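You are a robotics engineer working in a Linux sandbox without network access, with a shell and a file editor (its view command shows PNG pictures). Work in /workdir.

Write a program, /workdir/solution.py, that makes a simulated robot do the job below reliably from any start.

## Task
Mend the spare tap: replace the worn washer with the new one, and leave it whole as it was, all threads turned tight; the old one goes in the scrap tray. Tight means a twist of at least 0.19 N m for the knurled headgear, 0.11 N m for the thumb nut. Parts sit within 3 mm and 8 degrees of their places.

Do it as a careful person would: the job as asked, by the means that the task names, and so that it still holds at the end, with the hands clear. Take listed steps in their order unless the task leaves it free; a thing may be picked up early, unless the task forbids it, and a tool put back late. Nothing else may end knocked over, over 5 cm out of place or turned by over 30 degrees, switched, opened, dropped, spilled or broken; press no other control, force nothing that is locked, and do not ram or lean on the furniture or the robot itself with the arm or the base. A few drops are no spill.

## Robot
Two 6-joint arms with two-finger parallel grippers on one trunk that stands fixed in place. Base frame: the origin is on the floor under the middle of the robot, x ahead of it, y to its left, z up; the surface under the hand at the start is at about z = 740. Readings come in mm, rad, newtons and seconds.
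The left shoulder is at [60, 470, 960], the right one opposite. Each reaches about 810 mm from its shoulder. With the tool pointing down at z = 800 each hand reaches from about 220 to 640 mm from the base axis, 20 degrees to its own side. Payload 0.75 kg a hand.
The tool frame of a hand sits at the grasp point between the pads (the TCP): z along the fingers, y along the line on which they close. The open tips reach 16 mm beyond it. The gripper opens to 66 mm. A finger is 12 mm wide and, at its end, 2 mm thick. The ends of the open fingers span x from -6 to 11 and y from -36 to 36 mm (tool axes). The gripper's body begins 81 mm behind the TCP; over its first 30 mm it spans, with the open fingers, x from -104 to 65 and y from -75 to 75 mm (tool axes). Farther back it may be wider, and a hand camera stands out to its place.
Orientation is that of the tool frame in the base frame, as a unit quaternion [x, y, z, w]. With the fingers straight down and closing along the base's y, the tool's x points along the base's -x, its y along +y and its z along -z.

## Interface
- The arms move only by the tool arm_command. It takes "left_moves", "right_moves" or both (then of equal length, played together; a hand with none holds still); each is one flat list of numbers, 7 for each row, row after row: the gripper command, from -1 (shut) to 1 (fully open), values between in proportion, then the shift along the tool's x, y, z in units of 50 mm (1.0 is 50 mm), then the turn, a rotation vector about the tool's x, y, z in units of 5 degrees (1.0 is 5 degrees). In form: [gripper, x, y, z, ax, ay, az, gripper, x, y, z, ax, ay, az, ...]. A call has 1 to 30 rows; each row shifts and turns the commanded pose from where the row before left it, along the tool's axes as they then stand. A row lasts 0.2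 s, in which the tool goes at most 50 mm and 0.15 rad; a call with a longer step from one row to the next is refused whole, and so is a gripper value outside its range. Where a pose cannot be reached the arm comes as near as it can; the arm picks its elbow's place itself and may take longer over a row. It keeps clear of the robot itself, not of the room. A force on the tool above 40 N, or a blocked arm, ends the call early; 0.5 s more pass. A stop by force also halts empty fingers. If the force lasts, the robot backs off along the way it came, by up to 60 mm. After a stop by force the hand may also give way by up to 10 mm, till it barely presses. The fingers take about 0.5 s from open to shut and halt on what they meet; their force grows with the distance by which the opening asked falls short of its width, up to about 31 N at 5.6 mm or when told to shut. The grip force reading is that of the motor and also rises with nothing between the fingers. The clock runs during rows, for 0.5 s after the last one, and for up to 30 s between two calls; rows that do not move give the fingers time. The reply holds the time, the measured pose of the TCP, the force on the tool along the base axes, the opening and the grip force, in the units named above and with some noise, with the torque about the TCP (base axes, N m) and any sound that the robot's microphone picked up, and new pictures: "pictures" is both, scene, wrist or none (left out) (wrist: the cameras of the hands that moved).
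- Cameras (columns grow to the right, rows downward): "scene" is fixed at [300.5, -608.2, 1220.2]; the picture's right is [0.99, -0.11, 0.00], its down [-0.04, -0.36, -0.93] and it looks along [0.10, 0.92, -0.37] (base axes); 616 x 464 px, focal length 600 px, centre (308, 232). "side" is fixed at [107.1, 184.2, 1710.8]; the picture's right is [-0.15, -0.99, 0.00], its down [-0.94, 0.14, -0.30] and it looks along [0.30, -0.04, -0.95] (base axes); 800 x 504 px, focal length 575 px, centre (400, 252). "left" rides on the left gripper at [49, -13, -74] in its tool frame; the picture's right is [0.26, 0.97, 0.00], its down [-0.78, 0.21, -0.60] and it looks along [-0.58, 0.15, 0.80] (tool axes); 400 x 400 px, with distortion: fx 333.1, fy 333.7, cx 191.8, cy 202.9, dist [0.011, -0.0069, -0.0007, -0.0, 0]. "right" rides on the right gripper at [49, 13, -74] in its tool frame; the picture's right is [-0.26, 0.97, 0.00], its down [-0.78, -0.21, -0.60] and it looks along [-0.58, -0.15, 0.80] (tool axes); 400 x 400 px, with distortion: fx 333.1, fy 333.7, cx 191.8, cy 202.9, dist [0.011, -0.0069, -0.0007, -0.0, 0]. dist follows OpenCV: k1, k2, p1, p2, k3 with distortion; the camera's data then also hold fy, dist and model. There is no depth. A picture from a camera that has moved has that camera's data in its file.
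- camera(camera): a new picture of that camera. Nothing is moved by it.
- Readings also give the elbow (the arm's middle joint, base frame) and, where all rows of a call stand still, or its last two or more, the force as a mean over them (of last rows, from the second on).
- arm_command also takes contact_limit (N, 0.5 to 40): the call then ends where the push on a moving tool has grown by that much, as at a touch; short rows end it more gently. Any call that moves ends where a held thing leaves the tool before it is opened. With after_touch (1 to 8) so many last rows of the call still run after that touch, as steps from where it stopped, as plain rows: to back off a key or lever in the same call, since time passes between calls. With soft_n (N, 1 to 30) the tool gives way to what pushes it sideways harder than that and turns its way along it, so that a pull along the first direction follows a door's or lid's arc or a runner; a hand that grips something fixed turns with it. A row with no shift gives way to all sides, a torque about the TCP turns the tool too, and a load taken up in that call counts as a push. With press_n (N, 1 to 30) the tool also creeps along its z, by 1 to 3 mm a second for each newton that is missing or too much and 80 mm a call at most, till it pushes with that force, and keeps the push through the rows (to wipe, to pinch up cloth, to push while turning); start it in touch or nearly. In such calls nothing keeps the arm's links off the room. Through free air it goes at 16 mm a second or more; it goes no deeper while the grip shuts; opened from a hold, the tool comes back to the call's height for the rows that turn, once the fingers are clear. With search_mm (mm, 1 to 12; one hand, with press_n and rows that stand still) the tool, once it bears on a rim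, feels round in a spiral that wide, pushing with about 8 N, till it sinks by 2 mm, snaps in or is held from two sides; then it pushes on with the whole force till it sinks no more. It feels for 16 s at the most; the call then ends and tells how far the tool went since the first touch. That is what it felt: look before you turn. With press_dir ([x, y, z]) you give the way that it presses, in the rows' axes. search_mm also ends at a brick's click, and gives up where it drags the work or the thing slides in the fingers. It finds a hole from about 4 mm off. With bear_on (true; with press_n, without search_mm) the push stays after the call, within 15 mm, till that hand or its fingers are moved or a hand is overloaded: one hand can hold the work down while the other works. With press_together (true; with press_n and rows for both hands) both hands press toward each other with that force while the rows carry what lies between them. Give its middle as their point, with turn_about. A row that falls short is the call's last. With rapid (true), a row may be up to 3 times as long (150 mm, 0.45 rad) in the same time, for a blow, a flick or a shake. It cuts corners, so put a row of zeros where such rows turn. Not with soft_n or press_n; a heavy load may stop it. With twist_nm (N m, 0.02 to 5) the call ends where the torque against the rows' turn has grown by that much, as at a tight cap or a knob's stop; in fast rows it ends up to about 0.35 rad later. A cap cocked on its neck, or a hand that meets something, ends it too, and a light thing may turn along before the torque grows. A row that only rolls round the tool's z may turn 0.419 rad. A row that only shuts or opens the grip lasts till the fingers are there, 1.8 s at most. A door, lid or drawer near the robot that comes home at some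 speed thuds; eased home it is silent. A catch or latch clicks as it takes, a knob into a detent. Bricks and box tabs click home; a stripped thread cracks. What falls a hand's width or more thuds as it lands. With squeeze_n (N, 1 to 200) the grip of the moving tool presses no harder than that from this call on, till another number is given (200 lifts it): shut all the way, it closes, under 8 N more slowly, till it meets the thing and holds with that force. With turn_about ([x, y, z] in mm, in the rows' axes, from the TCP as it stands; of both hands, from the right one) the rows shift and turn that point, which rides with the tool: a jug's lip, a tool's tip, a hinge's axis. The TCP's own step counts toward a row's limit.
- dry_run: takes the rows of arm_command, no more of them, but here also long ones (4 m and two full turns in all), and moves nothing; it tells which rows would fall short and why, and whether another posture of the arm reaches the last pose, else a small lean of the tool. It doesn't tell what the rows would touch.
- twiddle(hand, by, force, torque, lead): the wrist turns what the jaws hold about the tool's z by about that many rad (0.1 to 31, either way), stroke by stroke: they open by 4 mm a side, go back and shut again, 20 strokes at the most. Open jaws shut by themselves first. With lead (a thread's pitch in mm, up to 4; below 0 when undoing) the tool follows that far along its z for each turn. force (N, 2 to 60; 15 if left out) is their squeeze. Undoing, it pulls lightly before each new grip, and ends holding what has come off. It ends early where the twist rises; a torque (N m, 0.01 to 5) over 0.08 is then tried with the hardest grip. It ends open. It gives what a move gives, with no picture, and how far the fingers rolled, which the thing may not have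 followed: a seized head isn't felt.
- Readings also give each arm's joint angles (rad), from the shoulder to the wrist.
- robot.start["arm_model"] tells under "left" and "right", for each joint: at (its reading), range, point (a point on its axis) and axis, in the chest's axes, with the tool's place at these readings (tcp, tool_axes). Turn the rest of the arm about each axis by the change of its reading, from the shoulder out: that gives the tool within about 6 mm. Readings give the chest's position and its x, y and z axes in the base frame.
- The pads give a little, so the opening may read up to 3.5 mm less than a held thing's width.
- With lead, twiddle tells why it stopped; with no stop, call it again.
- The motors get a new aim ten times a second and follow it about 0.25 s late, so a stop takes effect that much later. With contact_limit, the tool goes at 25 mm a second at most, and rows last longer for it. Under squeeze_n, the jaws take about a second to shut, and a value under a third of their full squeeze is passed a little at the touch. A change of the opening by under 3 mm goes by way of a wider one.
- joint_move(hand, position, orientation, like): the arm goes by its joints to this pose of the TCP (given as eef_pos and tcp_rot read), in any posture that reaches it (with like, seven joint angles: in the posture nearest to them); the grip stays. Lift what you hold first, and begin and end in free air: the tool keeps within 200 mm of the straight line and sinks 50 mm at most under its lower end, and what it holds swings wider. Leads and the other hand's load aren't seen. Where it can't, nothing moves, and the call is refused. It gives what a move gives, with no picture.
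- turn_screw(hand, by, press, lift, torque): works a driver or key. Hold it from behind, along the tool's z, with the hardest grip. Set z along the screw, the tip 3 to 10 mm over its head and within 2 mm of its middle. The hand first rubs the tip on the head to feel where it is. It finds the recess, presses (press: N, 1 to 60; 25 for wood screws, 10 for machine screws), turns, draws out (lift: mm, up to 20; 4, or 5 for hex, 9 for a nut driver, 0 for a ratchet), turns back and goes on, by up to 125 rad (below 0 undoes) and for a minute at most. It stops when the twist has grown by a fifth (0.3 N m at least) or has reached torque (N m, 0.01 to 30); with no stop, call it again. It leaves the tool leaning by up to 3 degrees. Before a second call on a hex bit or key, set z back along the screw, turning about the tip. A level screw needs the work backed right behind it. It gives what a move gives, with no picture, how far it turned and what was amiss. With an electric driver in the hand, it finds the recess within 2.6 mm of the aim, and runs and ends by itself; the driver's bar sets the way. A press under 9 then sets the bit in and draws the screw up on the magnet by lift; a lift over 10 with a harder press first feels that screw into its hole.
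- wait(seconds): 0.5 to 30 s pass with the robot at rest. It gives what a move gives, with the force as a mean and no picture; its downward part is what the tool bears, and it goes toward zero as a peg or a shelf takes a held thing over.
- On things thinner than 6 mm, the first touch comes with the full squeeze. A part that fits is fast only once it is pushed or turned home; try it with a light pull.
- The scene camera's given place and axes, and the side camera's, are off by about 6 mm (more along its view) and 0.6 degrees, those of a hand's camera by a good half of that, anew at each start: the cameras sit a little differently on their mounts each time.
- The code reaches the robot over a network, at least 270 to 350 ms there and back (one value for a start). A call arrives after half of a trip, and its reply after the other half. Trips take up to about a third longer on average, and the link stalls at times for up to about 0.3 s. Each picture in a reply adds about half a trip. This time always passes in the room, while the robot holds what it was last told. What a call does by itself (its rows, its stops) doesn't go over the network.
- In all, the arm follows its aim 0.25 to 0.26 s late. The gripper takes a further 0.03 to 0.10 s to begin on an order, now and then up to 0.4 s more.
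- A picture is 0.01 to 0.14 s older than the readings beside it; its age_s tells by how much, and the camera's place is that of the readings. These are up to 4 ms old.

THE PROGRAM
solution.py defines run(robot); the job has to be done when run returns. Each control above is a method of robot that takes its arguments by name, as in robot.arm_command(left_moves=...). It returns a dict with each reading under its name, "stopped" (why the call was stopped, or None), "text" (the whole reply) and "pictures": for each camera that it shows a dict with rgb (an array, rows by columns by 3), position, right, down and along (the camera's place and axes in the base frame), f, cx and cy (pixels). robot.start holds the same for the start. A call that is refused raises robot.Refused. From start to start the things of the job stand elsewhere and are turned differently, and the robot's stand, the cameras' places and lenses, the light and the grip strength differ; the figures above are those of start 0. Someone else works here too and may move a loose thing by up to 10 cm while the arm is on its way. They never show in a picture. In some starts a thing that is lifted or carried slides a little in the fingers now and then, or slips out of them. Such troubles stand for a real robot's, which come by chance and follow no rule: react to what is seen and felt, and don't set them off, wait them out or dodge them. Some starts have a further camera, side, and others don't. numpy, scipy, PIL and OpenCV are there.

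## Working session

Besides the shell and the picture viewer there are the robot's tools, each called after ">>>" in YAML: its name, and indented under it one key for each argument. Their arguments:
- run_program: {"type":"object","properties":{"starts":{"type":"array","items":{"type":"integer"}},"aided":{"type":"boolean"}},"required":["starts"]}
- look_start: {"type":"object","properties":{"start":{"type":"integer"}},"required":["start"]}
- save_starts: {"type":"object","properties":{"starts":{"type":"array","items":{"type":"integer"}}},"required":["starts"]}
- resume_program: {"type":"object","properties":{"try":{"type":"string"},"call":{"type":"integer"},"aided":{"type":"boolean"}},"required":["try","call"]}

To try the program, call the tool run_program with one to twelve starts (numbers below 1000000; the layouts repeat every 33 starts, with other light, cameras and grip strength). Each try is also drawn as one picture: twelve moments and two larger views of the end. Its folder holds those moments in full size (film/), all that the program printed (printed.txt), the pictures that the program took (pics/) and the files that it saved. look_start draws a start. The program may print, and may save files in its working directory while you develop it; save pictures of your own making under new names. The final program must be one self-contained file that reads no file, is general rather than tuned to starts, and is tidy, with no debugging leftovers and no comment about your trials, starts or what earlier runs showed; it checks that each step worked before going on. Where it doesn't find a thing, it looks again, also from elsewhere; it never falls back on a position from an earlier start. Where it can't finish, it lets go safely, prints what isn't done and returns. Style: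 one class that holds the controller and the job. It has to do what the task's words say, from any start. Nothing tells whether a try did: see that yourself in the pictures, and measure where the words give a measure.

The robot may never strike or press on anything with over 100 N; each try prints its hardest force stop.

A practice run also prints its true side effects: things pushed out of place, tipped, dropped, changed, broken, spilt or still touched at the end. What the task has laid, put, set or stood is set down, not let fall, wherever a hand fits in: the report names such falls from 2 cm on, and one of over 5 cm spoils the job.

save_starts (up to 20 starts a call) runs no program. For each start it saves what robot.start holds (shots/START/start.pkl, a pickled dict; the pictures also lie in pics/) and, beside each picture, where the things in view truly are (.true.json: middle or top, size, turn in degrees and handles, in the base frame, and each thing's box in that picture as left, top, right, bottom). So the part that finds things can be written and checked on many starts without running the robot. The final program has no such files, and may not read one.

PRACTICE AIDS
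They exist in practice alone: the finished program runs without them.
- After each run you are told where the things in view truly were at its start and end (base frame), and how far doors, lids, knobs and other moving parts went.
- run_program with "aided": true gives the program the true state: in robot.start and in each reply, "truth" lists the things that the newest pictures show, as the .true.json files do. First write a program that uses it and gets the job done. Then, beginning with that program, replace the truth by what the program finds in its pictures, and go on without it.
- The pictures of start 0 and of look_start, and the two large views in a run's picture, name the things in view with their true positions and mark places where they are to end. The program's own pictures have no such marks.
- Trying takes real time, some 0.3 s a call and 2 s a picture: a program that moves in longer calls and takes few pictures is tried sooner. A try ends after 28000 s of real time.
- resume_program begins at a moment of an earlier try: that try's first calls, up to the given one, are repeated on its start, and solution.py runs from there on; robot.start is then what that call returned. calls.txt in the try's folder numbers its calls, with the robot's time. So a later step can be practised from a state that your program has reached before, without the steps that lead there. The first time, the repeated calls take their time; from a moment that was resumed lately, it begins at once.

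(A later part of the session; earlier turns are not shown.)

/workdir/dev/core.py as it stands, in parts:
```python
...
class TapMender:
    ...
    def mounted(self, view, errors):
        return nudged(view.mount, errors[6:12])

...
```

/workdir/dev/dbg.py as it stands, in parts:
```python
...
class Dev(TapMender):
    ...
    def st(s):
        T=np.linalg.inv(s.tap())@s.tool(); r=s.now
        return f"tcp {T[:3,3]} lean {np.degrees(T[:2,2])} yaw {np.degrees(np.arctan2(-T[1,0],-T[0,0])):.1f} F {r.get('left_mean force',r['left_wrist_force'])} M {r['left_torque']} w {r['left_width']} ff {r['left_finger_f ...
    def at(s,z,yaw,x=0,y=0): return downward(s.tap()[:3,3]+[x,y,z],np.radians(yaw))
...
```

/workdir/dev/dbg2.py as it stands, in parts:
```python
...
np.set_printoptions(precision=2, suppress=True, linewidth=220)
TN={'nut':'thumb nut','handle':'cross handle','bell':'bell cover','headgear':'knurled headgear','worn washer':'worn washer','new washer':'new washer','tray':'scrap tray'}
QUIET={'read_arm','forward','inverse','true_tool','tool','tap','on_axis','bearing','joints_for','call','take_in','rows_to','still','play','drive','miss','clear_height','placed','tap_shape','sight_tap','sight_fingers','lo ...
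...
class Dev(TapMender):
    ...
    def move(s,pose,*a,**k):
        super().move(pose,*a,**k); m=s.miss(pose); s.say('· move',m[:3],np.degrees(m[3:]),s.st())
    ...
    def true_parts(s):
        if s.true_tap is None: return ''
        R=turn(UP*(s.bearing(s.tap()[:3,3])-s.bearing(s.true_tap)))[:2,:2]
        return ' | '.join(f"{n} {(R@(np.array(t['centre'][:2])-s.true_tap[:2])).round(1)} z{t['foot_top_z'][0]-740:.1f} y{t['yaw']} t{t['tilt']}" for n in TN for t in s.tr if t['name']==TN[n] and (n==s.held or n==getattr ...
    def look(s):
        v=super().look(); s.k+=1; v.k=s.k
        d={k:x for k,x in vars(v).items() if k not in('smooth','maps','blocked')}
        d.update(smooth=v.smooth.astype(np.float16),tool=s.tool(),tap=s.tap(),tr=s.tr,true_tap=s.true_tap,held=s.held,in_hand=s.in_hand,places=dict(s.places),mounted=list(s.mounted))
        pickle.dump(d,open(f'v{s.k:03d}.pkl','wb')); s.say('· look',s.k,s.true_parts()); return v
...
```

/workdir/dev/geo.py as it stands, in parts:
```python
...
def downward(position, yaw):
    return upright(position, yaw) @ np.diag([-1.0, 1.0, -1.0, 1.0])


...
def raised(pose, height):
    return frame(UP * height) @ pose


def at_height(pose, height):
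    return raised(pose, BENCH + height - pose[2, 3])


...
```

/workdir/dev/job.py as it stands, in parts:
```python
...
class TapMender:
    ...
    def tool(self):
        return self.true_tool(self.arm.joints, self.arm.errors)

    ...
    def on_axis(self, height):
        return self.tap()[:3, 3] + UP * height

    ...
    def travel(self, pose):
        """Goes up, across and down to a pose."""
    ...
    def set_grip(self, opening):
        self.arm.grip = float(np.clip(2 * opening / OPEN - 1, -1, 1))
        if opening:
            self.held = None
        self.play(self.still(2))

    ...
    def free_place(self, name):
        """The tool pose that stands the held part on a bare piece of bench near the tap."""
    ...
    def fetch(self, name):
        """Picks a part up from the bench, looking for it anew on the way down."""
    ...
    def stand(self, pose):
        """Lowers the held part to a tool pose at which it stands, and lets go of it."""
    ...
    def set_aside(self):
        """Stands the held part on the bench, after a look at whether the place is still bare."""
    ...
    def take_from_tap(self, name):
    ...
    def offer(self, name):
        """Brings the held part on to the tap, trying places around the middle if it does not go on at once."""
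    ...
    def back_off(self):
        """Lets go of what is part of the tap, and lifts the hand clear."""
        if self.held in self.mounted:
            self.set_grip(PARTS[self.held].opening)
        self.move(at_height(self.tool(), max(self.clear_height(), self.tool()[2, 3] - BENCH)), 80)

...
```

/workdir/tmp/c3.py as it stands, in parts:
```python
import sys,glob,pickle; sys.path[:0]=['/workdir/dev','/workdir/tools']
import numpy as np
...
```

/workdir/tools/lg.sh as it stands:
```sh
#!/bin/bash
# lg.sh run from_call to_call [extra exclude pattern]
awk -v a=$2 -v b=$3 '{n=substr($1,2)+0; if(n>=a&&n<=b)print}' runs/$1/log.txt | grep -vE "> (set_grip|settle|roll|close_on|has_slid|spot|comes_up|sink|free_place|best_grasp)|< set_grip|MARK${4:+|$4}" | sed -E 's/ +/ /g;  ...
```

```bash
cd /workdir; tools/lg.sh 032_start14 101 230 "trim|recentre|> inspect|> draw|> back" | cut -c1-130 | head -150
```

```text
101 > take_off handle
101 > take_from_tap handle
102 move [2.1 -1.2 0.66] <[-59.63 95.17 173.34] y34> j1.36 F[0.6 1.2 -1.8] Mz -0.06 w 36.6
103 move [-0.19 0.36 0.52] <[-3.18 11.12 173.48] y-74> j-0.45 F[1.7 -0.7 -0.1] Mz 0.02 w 36.6
104 look 19 handle [0. 0.] z124.0 y-90.0 t0
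104 < inspect {pose=<[-0.15 0.06 124.54] y-1 l[0. -0.]> score=0.93 rise=0.54} 
104 > reach_for handle 124 -0.01
106 move [0.67 -0.63 -0.4] <[2.34 0.59 174.4] y-1> j0.83 F[-6.3 6.9 -1.1] Mz -0.03 w 65.5
107 move [-0.57 1.21 1.38] <[3.59 -1.22 159.62] y-0> j0.83 F[3. -4.2 1.6] Mz 0.03 w 65.5
109 move [0.17 0.08 -0.7] <[2.85 -0.11 141.7] y-0> j0.83 F[1.9 -1.8 0.4] Mz 0.05 w 65.5
110 < close_on in_hand [3.06 0.12 17.71] tilt [-0.02 -0.11] part <[-0. 0. 124.] y-1 l[0. 0.]> w 58.9 
111 move [0.17 -0.13 2.76] <[2.93 -0.01 149.6] y-0> j0.83 F[3.4 -3.9 -1.2] Mz -0.05 w 58.9
112 move [-0.17 0.14 2.13] <[3.19 -0.21 160.92] y-1> j0.83 F[7. -5.9 -0.3] Mz -0.03 w 58.9
113 move [0.41 -0.29 1.09] <[2.66 0.19 172.62] y-0> j0.84 F[3.8 -3.8 0.5] Mz 0.0 w 58.9
113 > set_aside
113 < free_place <[-58.51 177.84 17.71] y-32 l[-0.04 -0.11]> 
114 !! arm_command {'stopped': 'stopped in row 12 (left hand): the held thing left the tool; the commanded pose is now the measure
114 X set_aside the handle slipped from the fingers
114 X take_off the handle slipped from the fingers
115 look 20 handle [-145.7 218.9] z0.0 y-91.0 t0
116 move [-0.08 1.6 -0.] <[-15.34 88.77 176.23] y-12> j0.52 F[-5.68 5.36 -0.77] Mz -0.09 w 0.0
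116 > take_off handle
116 > fetch handle
117 > search handle
118 move [-1.73 3.52 2.1] <[-87.33 85.79 308.84] y-59> j-0.20 F[-1.9 1.5 -1.6] Mz 0.04 w 66.0
119 look 21 handle [-145.7 218.9] z0.0 y-91.0 t0
119 < spot {pose=<[-145.34 219.53 0.] y-2 l[0. -0.]> score=0.52} 
120 move [2.16 3. 4.1] <[-181.22 18.06 306.81] y-75> j-0.20 F[-4.1 7.1 -4.1] Mz 0.08 w 66.0
121 look 22 handle [-145.7 218.9] z0.0 y-91.0 t0
121 < spot {pose=<[-67.62 -296.21 0.] y26 l[-0. -0.]> score=0.00} 
122 move [-0.62 -0.27 -0.49] <[-20.85 180.07 311.47] y-43> j-0.21 F[-9.2 5.2 -3.3] Mz -0.04 w 66.0
123 look 23 handle [-145.7 218.9] z0.0 y-91.0 t0
123 < spot {pose=<[-145.22 219.09 0.] y-2 l[-0. -0.]> score=0.65} 
124 move [-1.4 0.71 3.37] <[20.1 284.6 307.53] y-26> j-0.20 F[-6.2 1.8 -3.5] Mz -0.1 w 66.0
125 look 24 handle [-145.7 218.9] z0.0 y-91.0 t0
125 < spot {pose=<[-145.44 219.54 0.] y-2 l[0. 0.]> score=0.65} 
126 move [2.22 -0.41 3.33] <[-286.68 -19.16 307.59] y-91> j-0.20 F[-2.7 9.8 -3.2] Mz 0.06 w 66.0
127 look 25 handle [-145.7 218.9] z0.0 y-91.0 t0
127 < spot {pose=<[-67.57 -296.1 0.] y24 l[-0. -0.]> score=0.43} 
127 < best_grasp <[-142.44 219.47 17.] y-2 l[0. 0.]> 
129 move [0.35 1.57 -0.83] <[-157.83 218.33 174.83] y-1> j0.66 F[0.1 -1.5 0.] Mz 0.04 w 66.0
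130 move [-0.57 0.6 0.01] <[-156.87 219.24 81.99] y-1> j0.66 F[2. -2.2 -0.7] Mz -0.02 w 66.0
131 look 26 handle [-145.7 218.9] z0.0 y-91.0 t0
131 < spot {pose=<[-144.68 219.31 0.] y-2 l[0. 0.]> score=0.95} 
133 move [-0.13 -0.66 -0.45] <[-141.56 219.88 34.95] y-1> j0.63 F[-2.1 2. -0.9] Mz 0.07 w 66.0
134 move [0.45 -0.98 -1.31] <[-142.1 220.17 18.31] y-1> j0.63 F[-2.5 2.3 -0.2] Mz -0.04 w 66.0
135 look 27 handle [-145.7 218.9] z0.0 y-91.0 t0
137 < close_on in_hand [3.17 -0.91 16.11] tilt [0.14 0.23] part <[-144.81 219.32 0.] y-1 l[0. 0.]> w 58.9 
138 look 28 handle [-144.7 219.9] z0.0 y-91.0 t0
139 move [-1.76 1.34 0.16] <[-139.94 218.81 40.96] y-1> j0.63 F[0.9 -2.3 -1.7] Mz 0.02 w 58.9
139 > set_aside
139 < free_place <[-59.22 178.53 16.1] y-32 l[0. 0.27]> 
140 !! arm_command {'stopped': 'stopped in row 12 (left hand): the held thing left the tool; the commanded pose is now the measure
140 X set_aside the handle slipped from the fingers
140 X take_off the handle slipped from the fingers
141 look 29 handle [-88.7 220.5] z0.0 y-83.0 t180
142 move [0.19 0.02 0.19] <[-140.4 218.44 174.79] y-2> j0.61 F[1.99 -2.1 0.63] Mz 0.06 w 0.0
142 > take_off handle
142 > fetch handle
143 > search handle
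145 move [-1.21 0.07 3.7] <[-87.82 89.18 307.2] y-59> j-0.21 F[-3.2 2.6 -0.5] Mz -0.08 w 65.8
146 look 30 handle [-88.7 220.5] z0.0 y-83.0 t180
146 < spot {pose=<[-88.22 220.93 0.] y6 l[0. 0.]> score=0.53} 
147 move [2.66 -0.01 2.5] <[-181.71 21.06 308.4] y-75> j-0.20 F[-4.6 6.2 -1.7] Mz 0.06 w 65.8
148 look 31 handle [-88.7 220.5] z0.0 y-83.0 t180
148 < spot {pose=<[-88.54 221.66 0.] y7 l[0. 0.]> score=0.74} 
149 move [-0.45 -0.75 -2.49] <[-21.04 180.57 313.48] y-42> j-0.20 F[-4.1 2.1 -0.8] Mz 0.08 w 65.8
150 look 32 handle [-88.7 220.5] z0.0 y-83.0 t180
150 < spot {pose=<[-89.21 220.77 0.] y7 l[-0. -0.]> score=0.62} 
151 move [-0.43 0.28 2.79] <[19.1 284.99 308.11] y-27> j-0.20 F[-7.5 2.8 -4.6] Mz -0.01 w 65.8
152 look 33 handle [-88.7 220.5] z0.0 y-83.0 t180
152 < spot {pose=<[-88.56 221.1 0.] y7 l[0. 0.]> score=0.68} 
153 move [1.04 -0.62 3.82] <[-285.46 -18.97 307.09] y-90> j-0.19 F[-2.8 10. -3.4] Mz 0.09 w 65.8
154 look 34 handle [-88.7 220.5] z0.0 y-83.0 t180
154 < spot {pose=<[-65.64 -297.39 0.] y26 l[-0. -0.]> score=0.47} 
154 < best_grasp <[-88.19 218.68 17.] y-83 l[0. 0.]> 
156 move [-0.58 2.29 -2.1] <[-89.43 231.36 176.1] y-83> j-0.93 F[0.5 0. 2.4] Mz -0.01 w 65.8
157 move [-1.75 0.18 -1.88] <[-88.18 233.42 83.88] y-83> j-0.94 F[0.4 0.4 1.4] Mz -0.04 w 65.8
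158 look 35 handle [-88.7 220.5] z0.0 y-83.0 t180
158 < spot {pose=<[-87.93 220.86 0.] y7 l[0. -0.]> score=0.94} 
160 move [-1.06 -1.36 -0.32] <[-86.53 219.2 34.82] y-83> j-0.89 F[-0.1 -0.1 0.6] Mz 0.01 w 65.8
162 move [0.92 -1.84 0.71] <[-88.46 219.7 16.29] y-83> j-0.90 F[-0.7 1.3 0.8] Mz -0.01 w 65.8
163 look 36 handle [-88.7 220.5] z0.0 y-83.0 t180
165 < close_on in_hand [3.42 -0.13 16.41] tilt [-0.45 -0.04] part <[-88.04 220.79 0.] y7 l[0. 0.]> w 58.9 
166 look 37 handle [-88.7 220.5] z0.0 y-83.0 t180
167 !! arm_command {'stopped': 'stopped in row 6 (left hand): the held thing left the tool; the commanded pose is now the measured
167 X fetch the handle slipped from the fingers
167 X take_off the handle slipped from the fingers
168 look 38 handle [-91.7 221.6] z0.0 y-85.0 t180
169 move [2.38 -0.46 3.43] <[-88.49 218.02 170.57] y-83> j-0.90 F[0.7 0.4 -0.6] Mz 0.0 w 0.0
169 > take_off handle
169 > fetch handle
170 > search handle
171 move [0.45 0.91 1.82] <[-89.54 88.38 309.11] y-59> j-0.20 F[-6.8 6.4 -4.5] Mz -0.06 w 66.0
172 look 39 handle [-91.7 221.6] z0.0 y-85.0 t180
172 < spot {pose=<[-91.79 222.28 0.] y5 l[-0. -0.]> score=0.53} 
173 move [1.48 1.78 -1.77] <[-180.59 19.36 312.73] y-75> j-0.20 F[-2.6 4.9 -1.3] Mz 0.05 w 66.0
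174 look 40 handle [-91.7 221.6] z0.0 y-85.0 t180
174 < spot {pose=<[-91.28 222.51 0.] y5 l[-0. -0.]> score=0.72} 
175 move [0.03 -1.05 -0.4] <[-21.45 180.79 311.33] y-42> j-0.20 F[-8.7 4.9 -3.2] Mz 0.07 w 66.0
176 look 41 handle [-91.7 221.6] z0.0 y-85.0 t180
176 < spot {pose=<[-91.8 221.9 0.] y5 l[0. 0.]> score=0.63} 
177 move [-0.93 1.37 -0.62] <[19.5 283.98 311.57] y-26> j-0.20 F[-10.1 3.6 -4.1] Mz -0.06 w 66.0
178 look 42 handle [-91.7 221.6] z0.0 y-85.0 t180
178 < spot {pose=<[-91.38 222.09 0.] y6 l[-0. -0.]> score=0.68} 
179 move [1.43 -0.82 4.52] <[-285.87 -18.77 306.39] y-91> j-0.20 F[-3.9 10.2 -3.6] Mz -0.01 w 66.0
180 look 43 handle [-91.7 221.6] z0.0 y-85.0 t180
180 < spot {pose=<[-68.47 -306.34 0.] y-0 l[0. 0.]> score=0.00} 
180 < best_grasp <[-91.03 219.52 17.] y-85 l[0. 0.]> 
182 move [0.28 1.16 -3.28] <[-92.64 233.34 177.28] y-85> j-0.96 F[-0.4 0.2 2.2] Mz 0.03 w 66.0
183 move [1.93 -0.47 -0.56] <[-94.19 234.93 82.56] y-85> j-0.96 F[-4.6 1.9 0.8] Mz 0.03 w 66.0
184 look 44 handle [-91.7 221.6] z0.0 y-85.0 t180
184 < spot {pose=<[-90.97 221.84 0.] y5 l[0. -0.]> score=0.94} 
186 move [-1.61 -1.6 -0.82] <[-89.12 220.43 35.32] y-85> j-0.91 F[0.2 -1.6 -0.5] Mz 0.05 w 66.0
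188 move [-1.7 -0.98 0.19] <[-89.05 219.84 16.81] y-85> j-0.92 F[1.9 -1.5 -0.8] Mz 0.05 w 66.0
189 look 45 handle [-91.7 221.6] z0.0 y-85.0 t180
194 < close_on in_hand [3.33 0.49 17.2] tilt [-0.29 -0.34] part <[-90.72 221.99 0.] y5 l[0. 0.]> w 58.9 
195 look 46 handle [-91.7 221.6] z0.0 y-85.0 t180
196 move [0.9 -1.01 1.48] <[-91.64 219.64 40.72] y-85> j-0.94 F[2. -0.3 -2.] Mz -0.04 w 58.9
196 > set_aside
196 < free_place <[-59.11 177.7 17.22] y-32 l[0.06 -0.44]> 
197 !! arm_command {'stopped': 'stopped in row 10 (left hand): the held thing left the tool; the commanded pose is now the measure
197 X set_aside the handle slipped from the fingers
197 X take_off the handle slipped from the fingers
198 look 47 handle [-94.7 221.6] z0.0 y-82.0 t180
199 move [1.37 0.33 3.83] <[-93.08 220.02 170.17] y-85> j-0.93 F[1.2 -0.6 -0.2] Mz 0.05 w 0.0
199 > take_off handle
199 > fetch handle
200 > search handle
201 move [-0.57 0.55 7.2] <[-88.44 88.67 303.68] y-59> j-0.21 F[-2.5 2.4 -2.2] Mz -0.03 w 66.0
202 look 48 handle [-94.7 221.6] z0.0 y-82.0 t180
202 < spot {pose=<[-94.67 222.09 0.] y7 l[0. 0.]> score=0.53} 
203 move [1.58 1.09 3.09] <[-180.61 20.04 307.83] y-75> j-0.20 F[-4.5 6.5 -4.2] Mz 0.08 w 66.0
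204 look 49 handle [-94.7 221.6] z0.0 y-82.0 t180
204 < spot {pose=<[-94.14 222.33 0.] y7 l[-0. -0.]> score=0.57} 
205 move [0.14 -0.1 -1.77] <[-21.66 179.87 312.76] y-43> j-0.20 F[-1.3 1.3 0.4] Mz -0.04 w 66.0
206 look 50 handle [-94.7 221.6] z0.0 y-82.0 t180
206 < spot {pose=<[-93.46 221.71 0.] y7 l[0. -0.]> score=0.60} 
207 move [-0.93 -0.16 3.41] <[19.51 285.45 307.54] y-26> j-0.20 F[2.2 -0.1 -0.3] Mz -0.03 w 66.0
208 look 51 handle [-94.7 221.6] z0.0 y-82.0 t180
208 < spot {pose=<[-94.5 221.68 0.] y6 l[-0. 0.]> score=0.68} 
209 move [1.76 0.29 4.71] <[-286.17 -19.87 306.2] y-91> j-0.19 F[-2.6 8.3 -3.1] Mz 0.03 w 66.0
210 look 52 handle [-94.7 221.6] z0.0 y-82.0 t180
210 < spot {pose=<[-66.64 -295.17 0.] y30 l[0. -0.]> score=0.44} 
210 < best_grasp <[-94.19 218.7 17.] y-84 l[0. 0.]> 
212 move [1.18 0.01 -1.88] <[-96.95 233.65 175.88] y-84> j-0.93 F[-1. -0.1 0.9] Mz 0.02 w 66.0
213 move [1.99 -0.82 -0.66] <[-97.7 234.44 82.66] y-84> j-0.94 F[-1. -0.7 0.4] Mz 0.01 w 66.0
214 look 53 handle [-94.7 221.6] z0.0 y-82.0 t180
214 < spot {pose=<[-94.04 221.26 0.] y7 l[0. -0.]> score=0.94} 
216 move [-0.21 -2.69 -0.9] <[-93.44 220.92 35.4] y-83> j-0.87 F[-3. 2.7 2.2] Mz -0.05 w 66.0
```

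```bash
cd /workdir; tools/lg.sh 032_start14 216 230 "recentre|> inspect|> draw|> back" | cut -c1-130 ; echo; tools/lg.sh 031_start14 88 101 | cut -c1-140; grep -h "!!" runs/032_start14/log.txt | cut -c1-60;  sed -n 112,118p runs/032_start14/calls.txt | cut -c1-200
```

```text
216 move [-0.21 -2.69 -0.9] <[-93.44 220.92 35.4] y-83> j-0.87 F[-3. 2.7 2.2] Mz -0.05 w 66.0
217 trim [1.62 -0.93 0.48] <[-95.18 219.23 34.02] y-83> j-0.89 F[-1.3 -0.1 -1.5] Mz 0.01 w 66.0
218 trim [0.11 0.4 0.55] <[-93.75 217.97 33.95] y-83> j-0.90 F[0.3 -0.7 -0.9] Mz 0.07 w 66.0
219 move [-1.03 -1.15 -0.71] <[-92.66 219.44 17.71] y-83> j-0.88 F[-0.3 1.9 1.] Mz -0.06 w 66.0
220 look 54 handle [-94.7 221.6] z0.0 y-82.0 t180
221 trim [0.77 -0.53 -0.71] <[-94.24 219.34 17.71] y-83> j-0.89 F[-1.5 0.2 -1.1] Mz 0.03 w 66.0
222 trim [-0.69 0.6 -0.83] <[-92.81 218.26 17.83] y-83> j-0.91 F[0.6 -0.9 0.1] Mz 0.06 w 66.0
223 trim [1.01 -1.04 -0.19] <[-94.44 219.82 17.19] y-83> j-0.89 F[-2.7 1.2 0.6] Mz -0.07 w 66.0
224 trim [-0.17 0.18 -0.22] <[-93.32 218.65 17.22] y-83> j-0.90 F[0.4 -0.3 -0.5] Mz 0.04 w 66.0
225 < close_on in_hand [3.45 -0. 17.2] tilt [-0.44 -0.21] part <[-93.87 221.74 0.] y7 l[0. -0.]> w 58.9 
226 look 55 handle [-94.7 221.6] z0.0 y-82.0 t180
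227 move [0.62 -0.86 1.17] <[-94.01 219.29 41.05] y-83> j-0.90 F[-0.7 0.7 -2.1] Mz -0.03 w 58.9
227 > set_aside
227 < free_place <[-59.02 177.69 17.22] y-32 l[0.27 -0.41]> 
228 !! arm_command {'stopped': 'stopped in row 9 (left hand): the held thing left the tool; the commanded pose is now the measured
228 X set_aside the handle slipped from the fingers
228 X take_off the handle slipped from the fingers
229 look 56 handle [-80.7 221.5] z0.0 y-79.0 t180

89 move [0.8 2.63 -1.68] <[-110.67 131.37 181.85] y34> j1.38 F[4.5 -3.9 0.7] Mz 0.06 w 21.6
90 look 18 nut [-111.2 130.7] z160.0 y18.0 t1
90 > stand <[-60.04 94.71 20.99] y33 l[-1.19 0.19]>
91 move [2.04 -1.56 -0.2] <[-62.1 96.37 179.2] y34> j1.36 F[-3.3 3.5 -2.5] Mz -0.02 w 21.6
92 move [-1.74 0.29 -1.2] <[-58.37 94.42 57.19] y34> j1.36 F[3.2 -1.9 -0.8] Mz -0.06 w 21.6
93 move [1.27 -1.56 -1.38] <[-61.26 96.25 30.36] y34> j1.36 F[-4.6 3.7 -0.5] Mz 0.0 w 21.6
94 trim [-0.4 0.88 -0.01] <[-59.7 93.99 26.] y34> j1.36 F[3.8 -2.9 -1.8] Mz 0.04 w 21.6
95 trim [0.06 0.01 -0.6] <[-60.09 94.79 23.08] y34> j1.35 F[1.5 -0.5 -0.6] Mz 0.0 w 21.6
96 trim [-0.47 0.44 -4.01] <[-59.58 94.4 22.99] y34> j1.35 F[-4.1 3. 3.7] Mz 0.02 w 21.6
97 trim [-0.66 0.59 -3.92] <[-59.36 94.3 22.91] y34> j1.35 F[-3.2 3.2 3.9] Mz 0.03 w 21.6
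98 trim [-1.03 0.61 -3.72] <[-58.95 94.29 22.71] y34> j1.34 F[-1.3 1.1 1.4] Mz 0.04 w 21.6
99 trim [-1.39 0.98 -3.84] <[-58.63 94. 22.83] y34> j1.34 F[-1.1 0.3 1.1] Mz -0.03 w 21.6
99 < sink 3.84 
101 move [-1.07 0. -1.52] <[-57.59 94. 44.34] y34> j1.35 F[1.1 -1.6 -1.1] Mz 0.0 w 36.6
101 < set_aside note (61, np.int64(0))
101 > take_off handle
101 > take_from_tap handle
101 > inspect handle
[114 273s]      !! arm_command {'stopped': 'stopped in row 1
[140 326s]      !! arm_command {'stopped': 'stopped in row 1
[167 379s]      !! arm_command {'stopped': 'stopped in row 6
[197 441s]      !! arm_command {'stopped': 'stopped in row 1
[228 504s]      !! arm_command {'stopped': 'stopped in row 9
112 267.5 s arm_command
113 269.7 s arm_command
114 272.8 s arm_command
115 273.1 s camera
116 275.2 s arm_command
117 276.8 s arm_command
118 281.9 s arm_command
```

View /workdir/runs/032_start14/film.png

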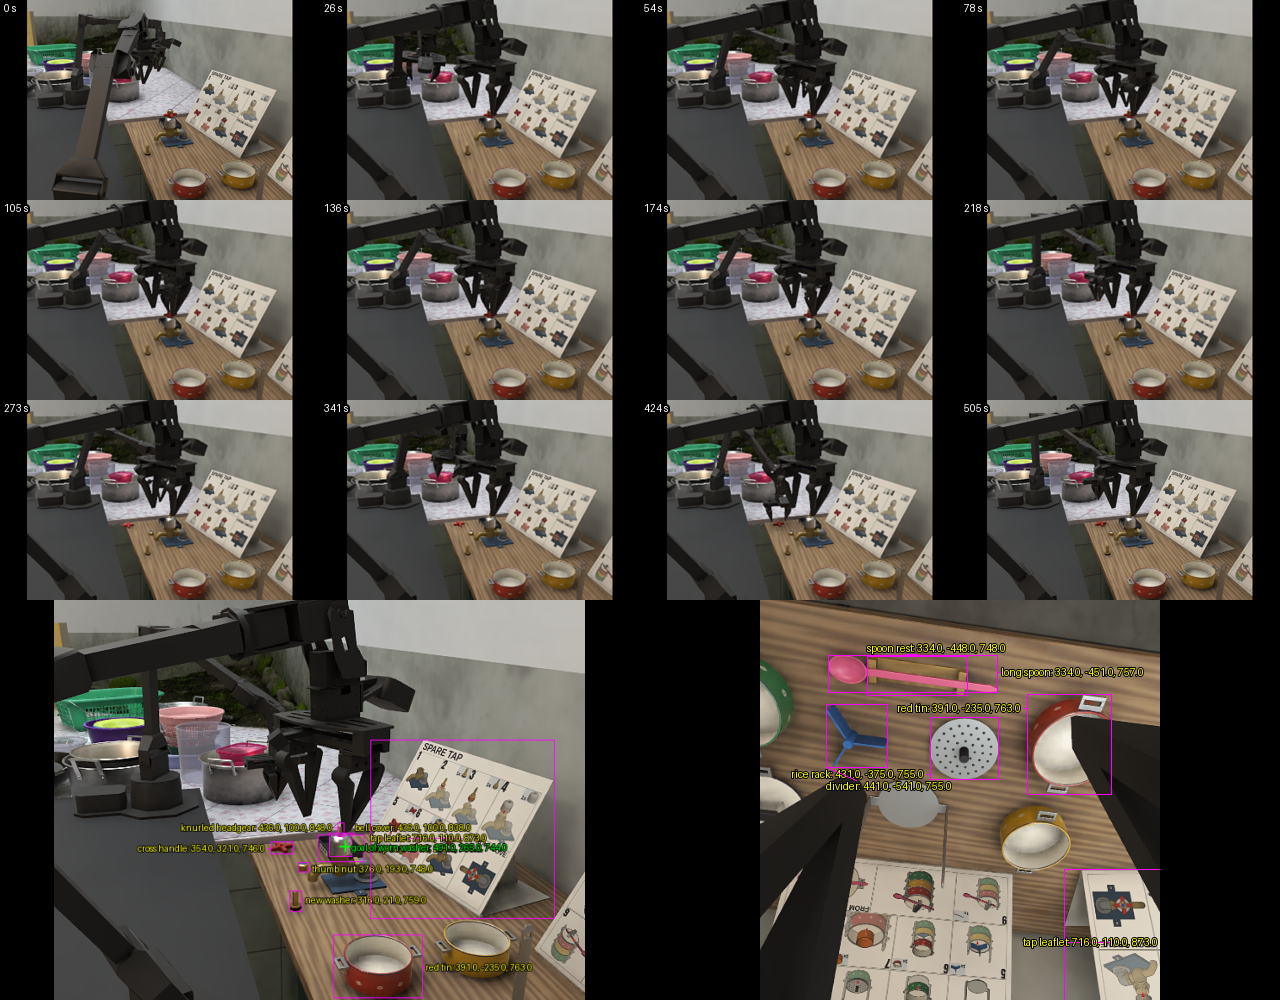

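```bash
cd /workdir; cat > solution.py <<'E'
import sys; sys.path.insert(0,'/workdir/dev')
from dbg2 import *
def run(robot):
    e=Dev(robot,'/workdir/runs/031_start14/state_101.pkl')
    PARTS['handle'].hold=3
    def rep(tag):
        e.look(); t=[t for t in e.tr if t['name']=='cross handle'][0]
        print(tag,'t',e.now['clock'],'tool z %.1f'%(e.tool()[2,3]-740),'below TCP %.1f'%(e.tool()[2,3]-t['foot_top_z'][0]),'tilt',t['tilt'],'w',e.arm.width,'F',e.now['left_finger_force'])
    try:
        e.take_from_tap('handle'); rep('out')
        for i in range(3):
            for d,z in (((-60,150),174),((-60,150),60),((-60,150),174),((0,0),174)):
                e.move(downward(e.on_axis(z)+np.r_[d,0],-0.3)); rep(str((d,z)))
    except Exception: print(traceback.format_exc()[-100:])
    print('calls',e.n,'looks',e.k,'clock',e.now['clock'])
E
```

```text
(no output)
```

>>> resume_program:
  try: "031_start14"
  call: 101
  aided: true

```text
start 14: the program ran to its end; ended at 317 s after 36 calls; force stops 0; side effects: tp handle is still touched; picture: runs/033_start14/film.png
truly, at the start (base frame, mm): new washer middle [316.0, 21.0, 759.0], turned -55.0 degrees; bell cover middle [436.0, 100.0, 838.0], turned -90.0 degrees; cross handle middle [436.0, 100.0, 870.0], turned -90.0 degrees; thumb nut middle [436.0, 100.0, 885.0], turned -90.0 degrees; scrap top [491.0, 265.0, 744.0], turned -88.0 degrees; scrap tray middle [491.0, 265.0, 753.0], turned -88.0 degrees; red tin middle [391.0, -235.0, 763.0], turned 0.0 degrees; tap leaflet middle [716.0, 110.0, 873.0], turned -80.0 degrees
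truly, at the end (base frame, mm): new washer middle [316.0, 21.0, 759.0], turned -55.0 degrees; bell cover middle [436.0, 100.0, 838.0], turned -90.0 degrees; cross handle middle [433.0, 100.0, 914.0], turned -107.0 degrees; knurled headgear middle [436.0, 100.0, 848.0], turned -90.0 degrees; thumb nut middle [376.0, 193.0, 748.0], turned 19.0 degrees; scrap tray middle [491.0, 265.0, 753.0], turned -88.0 degrees; tap leaflet middle [716.0, 110.0, 873.0], turned -80.0 degrees; long spoon middle [334.0, -451.0, 757.0], turned -90.0 degrees; spoon rest middle [334.0, -448.0, 748.0], turned -90.0 degrees; red tin middle [391.0, -235.0, 763.0], turned 0.0 degrees; yellow tin middle [571.0, -235.0, 763.0], turned 0.0 degrees; rice rack middle [431.0, -375.0, 755.0], turned -90.0 degrees; divider middle [441.0, -541.0, 755.0], turned -30.0 degrees
out t 267.1 tool z 156.5 below TCP 2.5 tilt 0 w 56.4 F 33.2
((-60, 150), 174) t 272.4 tool z 177.7 below TCP 5.7 tilt 2 w 56.8 F 32.7
((-60, 150), 60) t 275.6 tool z 64.1 below TCP 5.1 tilt 2 w 56.8 F 32.9
((-60, 150), 174) t 278.8 tool z 174.4 below TCP 5.4 tilt 2 w 56.8 F 32.8
((0, 0), 174) t 283.8 tool z 173.6 below TCP 4.6 tilt 2 w 56.8 F 32.8
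((-60, 150), 174) t 288.8 tool z 174.9 below TCP 4.9 tilt 2 w 56.8 F 33.5
((-60, 150), 60) t 292.0 tool z 62.2 below TCP 5.2 tilt 2 w 56.8 F 33.0
((-60, 150), 174) t 295.2 tool z 172.4 below TCP 4.4 tilt 2 w 56.8 F 33.3
((0, 0), 174) t 300.2 tool z 172.3 below TCP 5.3 tilt 2 w 56.8 F 32.9
((-60, 150), 174) t 305.3 tool z 173.4 below TCP 4.4 tilt 2 w 56.8 F 32.7
((-60, 150), 60) t 308.4 tool z 62.9 below TCP 4.9 tilt 2 w 56.8 F 33.1
((-60, 150), 174) t 311.6 tool z 172.1 below TCP 5.1 tilt 2 w 56.8 F 32.7
((0, 0), 174) t 316.6 tool z 171.2 below TCP 5.2 tilt 2 w 56.8 F 33.0
calls 137 looks 32 clock 316.6
```

```bash
cd /workdir; cat > solution.py <<'E'
import sys; sys.path.insert(0,'/workdir/dev')
from dbg2 import *
def run(robot):
    e=Dev(robot,'/workdir/runs/031_start14/state_101.pkl')
    def rep(tag):
        e.look(); t=[t for t in e.tr if t['name']=='cross handle'][0]
        print(tag,'z%.0f'%(e.tool()[2,3]-740),'below %.1f'%(e.tool()[2,3]-t['foot_top_z'][0]),'t',t['tilt'],'w',e.arm.width,end=' | ')
    try:
      for hold in (9,11,13,14.5,16):
        PARTS['handle'].hold=hold
        e.take_from_tap('handle'); print('\nhold',hold,'in hand %.1f'%e.in_hand[2,3],end=' '); rep('')
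        for d,z in (((-60,150),174),((-60,150),60)):
                e.travel(downward(e.on_axis(z)+np.r_[d,0],-0.3)); rep('')
        e.offer('handle'); e.mounted.append('handle'); e.set_grip(66); e.move(raised(e.tool(),30))
    except Exception: print(traceback.format_exc()[-100:])
    print('calls',e.n,'looks',e.k,'clock',e.now['clock'])
E
```

```text
(no output)
```

>>> resume_program:
  try: "031_start14"
  call: 101
  aided: true

```text
start 14: the program ran to its end; ended at 603 s after 179 calls; force stops 0; side effects: none; picture: runs/034_start14/film.png
truly, at the start (base frame, mm): new washer middle [316.0, 21.0, 759.0], turned -55.0 degrees; bell cover middle [436.0, 100.0, 838.0], turned -90.0 degrees; cross handle middle [436.0, 100.0, 870.0], turned -90.0 degrees; thumb nut middle [436.0, 100.0, 885.0], turned -90.0 degrees; scrap top [491.0, 265.0, 744.0], turned -88.0 degrees; scrap tray middle [491.0, 265.0, 753.0], turned -88.0 degrees; red tin middle [391.0, -235.0, 763.0], turned 0.0 degrees; tap leaflet middle [716.0, 110.0, 873.0], turned -80.0 degrees
truly, at the end (base frame, mm): new washer middle [316.0, 21.0, 759.0], turned -55.0 degrees; bell cover middle [436.0, 100.0, 838.0], turned -90.0 degrees; cross handle middle [436.0, 100.0, 870.0], turned -90.0 degrees; knurled headgear middle [436.0, 100.0, 848.0], turned -90.0 degrees; thumb nut middle [376.0, 193.0, 748.0], turned 19.0 degrees; scrap top [491.0, 265.0, 744.0], turned -88.0 degrees; scrap tray middle [491.0, 265.0, 753.0], turned -88.0 degrees; tap leaflet middle [716.0, 110.0, 873.0], turned -80.0 degrees; long spoon middle [334.0, -451.0, 757.0], turned -90.0 degrees; spoon rest middle [334.0, -448.0, 748.0], turned -90.0 degrees; red tin middle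 [391.0, -235.0, 763.0], turned 0.0 degrees; yellow tin middle [571.0, -235.0, 763.0], turned 0.0 degrees; rice rack middle [431.0, -375.0, 755.0], turned -90.0 degrees; divider middle [441.0, -541.0, 755.0], turned -30.0 degrees

hold 9 in hand 9.2  z163 below 9.3 t 0 w 58.9 |  z177 below 10.3 t 1 w 58.9 |  z64 below 9.4 t 1 w 58.9 | 
hold 11 in hand 12.4  z169 below 12.3 t 0 w 58.9 |  z177 below 13.2 t 1 w 58.9 |  z63 below 11.8 t 1 w 58.9 | 
hold 13 in hand 11.9  z170 below 11.5 t 0 w 58.9 |  z178 below 13.2 t 1 w 58.9 |  z64 below 12.6 t 1 w 58.9 | 
hold 14.5 in hand 14.9  z171 below 14.0 t 0 w 58.9 |  z177 below 22.1 t 1 w 58.9 |  z63 below 22.4 t 1 w 58.9 | 
hold 16 in hand 17.1  z171 below 17.1 t 0 w 58.9 |  z175 below 16.9 t 0 w 58.9 |  z62 below 17.4 t 1 w 58.9 | calls 280 looks 43 clock 603.2
```

```bash
cd /workdir; cat > dev/exp_grip.py <<'E'
from dbg2 import *
def go(robot,state,kind,n):
    e=Dev(robot,state)
    def rep():
        e.look(); t=[t for t in e.tr if t['name']=='cross handle'][0]
        print('%.1f t%d'%(e.tool()[2,3]-t['foot_top_z'][0],t['tilt']),end=' ')
    P=PARTS['handle']
    try:
        P.hold=9; e.take_from_tap('handle'); e.set_aside(); P.hold=16.5
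        if kind=='arm': P.ahead,P.width,P.opening=24,10.5,30
        for i in range(n):
            try:
                e.fetch('handle'); print('\n',i,'in hand %.1f:'%e.in_hand[2,3],end=' '); rep()
                here=e.tool()
                e.travel(at_height(here,174)); rep()
                e.travel(downward(e.on_axis(174)+[-60,60,0],-0.6)); rep()
                e.stand(e.free_place('handle'))
            except Setback as t:
                print(t,end=' '); e.back_off()
    except Exception: print(traceback.format_exc()[-300:])
    print('calls',e.n,'looks',e.k,'clock',e.now['clock'])
E
cat > solution.py <<'E'
import sys; sys.path.insert(0,'/workdir/dev')
from exp_grip import *
def run(robot): go(robot,'/workdir/runs/031_start14/state_101.pkl','arm',8)
E
```

```text
(no output)
```

>>> resume_program:
  try: "031_start14"
  call: 101
  aided: true

```text
start 14: the program ran to its end; ended at 457 s after 115 calls; force stops 0; side effects: none; picture: runs/035_start14/film.png
truly, at the start (base frame, mm): new washer middle [316.0, 21.0, 759.0], turned -55.0 degrees; bell cover middle [436.0, 100.0, 838.0], turned -90.0 degrees; cross handle middle [436.0, 100.0, 870.0], turned -90.0 degrees; thumb nut middle [436.0, 100.0, 885.0], turned -90.0 degrees; scrap top [491.0, 265.0, 744.0], turned -88.0 degrees; scrap tray middle [491.0, 265.0, 753.0], turned -88.0 degrees; red tin middle [391.0, -235.0, 763.0], turned 0.0 degrees; tap leaflet middle [716.0, 110.0, 873.0], turned -80.0 degrees
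truly, at the end (base frame, mm): new washer middle [316.0, 21.0, 759.0], turned -55.0 degrees; bell cover middle [436.0, 100.0, 838.0], turned -90.0 degrees; cross handle middle [378.0, 278.0, 746.0], turned -120.0 degrees; knurled headgear middle [436.0, 100.0, 848.0], turned -90.0 degrees; thumb nut middle [376.0, 193.0, 748.0], turned 19.0 degrees; scrap tray middle [491.0, 265.0, 753.0], turned -88.0 degrees; tap leaflet middle [716.0, 110.0, 873.0], turned -80.0 degrees; long spoon middle [334.0, -451.0, 757.0], turned -90.0 degrees; spoon rest middle [334.0, -448.0, 748.0], turned -90.0 degrees; rice rack middle [431.0, -375.0, 755.0], turned -90.0 degrees; red tin middle [391.0, -235.0, 763.0], turned 0.0 degrees; divider middle [441.0, -541.0, 755.0], turned -30.0 degrees

 0 in hand 16.4: 15.9 t0 19.0 t2 19.5 t3 
 1 in hand 16.5: 16.9 t0 17.2 t0 16.9 t1 
 2 in hand 15.7: 15.3 t0 15.4 t0 15.4 t0 the handle slipped from the fingers ^^^^^^^^^^^^^^^
  File "/workdir/dev/dbg2.py", line 52, in drive
    r=super().drive(joints,*a,**k); rec.update(q1=A.joints.copy(),aim1=A.aim.copy(),ok=r)
  File "/workdir/dev/job.py", line 151, in drive
    raise Setback("the arm was stopped on its way")
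geo.Setback: the arm was stopped on its way

calls 216 looks 41 clock 457.1
```

```bash
cd /workdir; tools/lg.sh 035_start14 110 130 "recentre|> inspect|> draw|> back" | cut -c1-130 ; echo ...; tools/lg.sh 035_start14 196 230 "recentre|> inspect|> draw|> back" | cut -c1-130; grep '!!' runs/035_start14/log.txt | cut -c1-300
```

```text
110 < close_on in_hand [3.27 0.14 8.7] tilt [0.21 0.11] part <[0. 0. 124.] y-1 l[0. 0.]> w 58.9 
111 move [0.05 -0.01 4.06] <[3.27 -0.2 139.29] y-1> j0.83 F[6.8 -6.6 -0.9] Mz -0.02 w 58.9
112 move [0.92 -0.96 2.65] <[2.42 0.69 151.36] y-1> j0.83 F[3. -3. -1.1] Mz -0.04 w 58.9
113 move [0.43 -1.04 2.11] <[2.89 0.79 162.57] y-1> j0.83 F[0.8 0.1 -1.8] Mz 0.0 w 58.9
113 > set_aside
113 < free_place <[-58.43 177.66 8.69] y-32 l[-0.12 0.2]> 
114 move [0.31 0.13 -0.78] <[2.56 0.7 174.79] y-1> j0.83 F[1. 0.4 -1.3] Mz 0.0 w 58.9
115 move [0.83 1.95 -2.82] <[-44.75 237.36 177.06] y-32> j-0.10 F[3. -0.6 -0.7] Mz -0.02 w 58.9
116 look 20 handle [-47.6 238.3] z167.0 y-121.0 t1
116 > stand <[-58.43 177.66 8.69] y-32 l[-0.12 0.2]>
117 move [0.69 -0.39 -2.71] <[-59.17 178.12 176.75] y-32> j0.06 F[-0.2 0.6 -0.5] Mz -0.02 w 58.9
118 move [0.32 0.62 -3.] <[-58.77 177.05 46.7] y-32> j0.07 F[-3.8 1.8 -0.1] Mz 0.02 w 58.9
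119 move [0.94 0.18 -1.97] <[-59.38 177.46 18.67] y-32> j0.07 F[-2.9 1.9 -0.2] Mz 0.04 w 58.9
120 trim [0.45 -0.66 -1.86] <[-58.88 178.28 15.55] y-31> j0.08 F[-3.1 2.2 -0.5] Mz 0.03 w 58.9
121 trim [-0.43 0.45 -5.26] <[-58.05 177.21 15.47] y-32> j0.07 F[-2. 0.7 8.8] Mz -0.12 w 58.9
122 trim [-0.55 0.45 -5.26] <[-57.95 177.22 15.48] y-32> j0.08 F[-1.2 0.9 7.7] Mz -0.09 w 58.9
123 trim [-0.77 0.63 -5.26] <[-57.75 177.02 15.48] y-32> j0.07 F[-1.7 0.7 9.4] Mz -0.1 w 58.9
124 trim [-0.76 0.62 -5.25] <[-57.77 177.02 15.47] y-32> j0.08 F[-1.8 -0.2 8.5] Mz -0.11 w 58.9
124 < sink 8.75 
126 move [-2.65 0.9 -2.15] <[-54.19 176.38 37.83] y-32> j0.07 F[4.3 -2.5 -2.4] Mz -0.01 w 66.0
126 < set_aside note (179, np.int64(0))
126 > fetch handle
127 < best_grasp <[-40.01 166.24 16.5] y-32 l[0. 0.]> 
128 move [-1.17 -0.19 -0.77] <[-51.6 174.36 82.27] y-32> j0.06 F[2.6 -1.1 -0.9] Mz -0.01 w 66.0
129 look 21 handle [-61. 178.4] z0.0 y-121.0 t0
129 < spot {pose=<[-60.41 178.49 0.] y58 l[0. -0.]> score=0.94} 
...
196 move [0.53 0.43 -0.93] <[-41.95 166.99 51.55] y-32> j0.06 F[-2.4 0.9 -1.2] Mz 0.07 w 10.8
197 move [0.44 -0.47 -0.34] <[-41.88 167.78 23.91] y-32> j0.06 F[-2.2 1.2 -1.4] Mz 0.06 w 10.8
198 trim [0.22 -0.06 -0.64] <[-41.65 167.4 21.21] y-32> j0.06 F[1.9 -1. -1.5] Mz 0.01 w 10.8
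199 trim [1.56 -1.14 0.53] <[-42.85 168.52 16.38] y-31> j0.07 F[-0.6 -0.6 -1.9] Mz 0.04 w 10.8
200 trim [-0.41 -0.18 -1.75] <[-41.01 167.66 15.42] y-31> j0.07 F[-0.3 0.3 1.3] Mz -0.01 w 10.8
200 < sink 1.75 
202 move [-0.15 0.05 -1.62] <[-39.85 166.91 37.05] y-31> j0.07 F[-1.7 1. -0.5] Mz 0.04 w 29.9
202 > fetch handle
203 < best_grasp <[-40.21 167.28 16.5] y-31 l[0. 0.]> 
204 move [1.27 -0.35 0.33] <[-40.59 166.89 173.67] y-31> j0.07 F[-2.6 1.5 -1.6] Mz 0.07 w 65.8
205 move [-0.48 0.67 -0.44] <[-52.58 174.41 174.44] y-31> j0.07 F[0.5 0.3 -1.2] Mz -0.05 w 65.8
206 move [1. -0.82 -0.74] <[-54.01 175.85 82.24] y-31> j0.07 F[-2.5 2. -1.1] Mz 0.01 w 65.8
207 look 39 handle [-60.9 179.4] z0.0 y-121.0 t0
207 < spot {pose=<[-60.51 179.62 0.] y58 l[0. -0.]> score=0.94} 
209 move [-0.82 0.25 -0.65] <[-39.24 166.82 35.15] y-32> j0.06 F[0.4 -0.5 -0.9] Mz 0.03 w 29.9
210 move [-0.84 -0.41 -0.12] <[-39.23 167.45 16.62] y-31> j0.07 F[0.6 -0.3 -0.8] Mz 0.0 w 29.9
211 look 40 handle [-60.9 179.4] z0.0 y-121.0 t0
212 trim [0.1 0.01 -0.22] <[-40.32 167.25 16.72] y-31> j0.07 F[-2. 0. -1.4] Mz 0.03 w 29.9
213 < close_on in_hand [24.56 0.12 16.79] tilt [-0.1 -0.1] part <[-60.71 179.8 0.] y58 l[0. 0.]> w 10.8 
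214 look 41 handle [-60.9 179.4] z0.0 y-121.0 t0
215 X fetch the handle slipped from the fingers
216 !! arm_command {'stopped': 'stopped in row 1 (left hand): the held thing left the tool; the commanded pose is now the measured
216 X back_off the arm was stopped on its way
[216 457s]    !! arm_command {'stopped': 'stopped in row 1 (left hand): the held thing left the tool; the commanded pose is now the measured one', 'stopped in row 1 (left hand)': 'the held thing left the tool; the commanded pose is now the measured one'}
```

```bash
cd /workdir; cat > solution.py <<'E'
import sys; sys.path.insert(0,'/workdir/dev')
from dbg2 import *
def run(robot):
    e=Dev(robot,'/workdir/runs/031_start14/state_101.pkl')
    def rep():
        e.look(); t=[t for t in e.tr if t['name']=='cross handle'][0]
        print('%.1f t%d'%(e.tool()[2,3]-t['foot_top_z'][0],t['tilt']),end=' ')
    try:
      for hold in [7]*12:
        PARTS['handle'].hold=hold
        e.take_from_tap('handle'); print('\nin hand %.1f:'%e.in_hand[2,3],end=' '); rep()
        for d,z in (((-60,150),174),((-60,150),60)):
                e.travel(downward(e.on_axis(z)+np.r_[d,0],-0.3)); rep()
        e.offer('handle'); rep(); e.mounted.append('handle'); e.set_grip(66); e.move(raised(e.tool(),30))
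    except Exception: print(traceback.format_exc()[-100:])
    print('calls',e.n,'looks',e.k,'clock',e.now['clock'])
E
```

```text
(no output)
```

>>> resume_program:
  try: "031_start14"
  call: 101
  aided: true

```text
start 14: the program ran to its end; ended at 1261 s after 518 calls; force stops 0; side effects: none; picture: runs/036_start14/film.png
truly, at the start (base frame, mm): new washer middle [316.0, 21.0, 759.0], turned -55.0 degrees; bell cover middle [436.0, 100.0, 838.0], turned -90.0 degrees; cross handle middle [436.0, 100.0, 870.0], turned -90.0 degrees; thumb nut middle [436.0, 100.0, 885.0], turned -90.0 degrees; scrap top [491.0, 265.0, 744.0], turned -88.0 degrees; scrap tray middle [491.0, 265.0, 753.0], turned -88.0 degrees; red tin middle [391.0, -235.0, 763.0], turned 0.0 degrees; tap leaflet middle [716.0, 110.0, 873.0], turned -80.0 degrees
truly, at the end (base frame, mm): new washer middle [316.0, 21.0, 759.0], turned -55.0 degrees; bell cover middle [436.0, 100.0, 838.0], turned -90.0 degrees; cross handle middle [436.0, 100.0, 870.0], turned -90.0 degrees; knurled headgear middle [436.0, 100.0, 848.0], turned -90.0 degrees; thumb nut middle [376.0, 193.0, 748.0], turned 19.0 degrees; scrap top [491.0, 265.0, 744.0], turned -88.0 degrees; scrap tray middle [491.0, 265.0, 753.0], turned -88.0 degrees; tap leaflet middle [716.0, 110.0, 873.0], turned -80.0 degrees; long spoon middle [334.0, -451.0, 757.0], turned -90.0 degrees; red tin middle [391.0, -235.0, 763.0], turned 0.0 degrees; spoon rest middle [334.0, -448.0, 748.0], turned -90.0 degrees; yellow tin middle [571.0, -235.0, 763.0], turned 0.0 degrees; rice rack middle [431.0, -375.0, 755.0], turned -90.0 degrees; divider middle [441.0, -541.0, 755.0], turned -30.0 degrees

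in hand 6.4: 6.4 t0 7.2 t1 6.0 t1 6.8 t3 
in hand 7.1: 7.3 t1 7.5 t1 7.4 t2 9.4 t4 
in hand 6.3: 6.2 t1 8.1 t2 6.7 t1 7.4 t2 
in hand 7.1: 7.1 t0 7.9 t1 7.4 t1 9.2 t3 
in hand 8.2: 8.2 t0 9.0 t1 8.5 t0 14.3 t3 
in hand 6.5: 5.9 t1 6.7 t2 6.2 t1 6.3 t1 
in hand 6.9: 6.8 t1 6.8 t1 6.7 t1 6.9 t1 
in hand 6.3: 6.7 t0 6.6 t1 6.3 t1 8.0 t3 
in hand 7.9: 7.4 t0 7.8 t1 7.9 t1 9.6 t3 
in hand 6.9: 7.1 t1 7.0 t0 7.5 t0 7.9 t1 
in hand 6.5: 6.3 t1 6.3 t1 5.7 t1 7.5 t3 
in hand 8.1: 7.7 t0 8.1 t0 7.6 t0 10.9 t4 calls 619 looks 90 clock 1261.2
```

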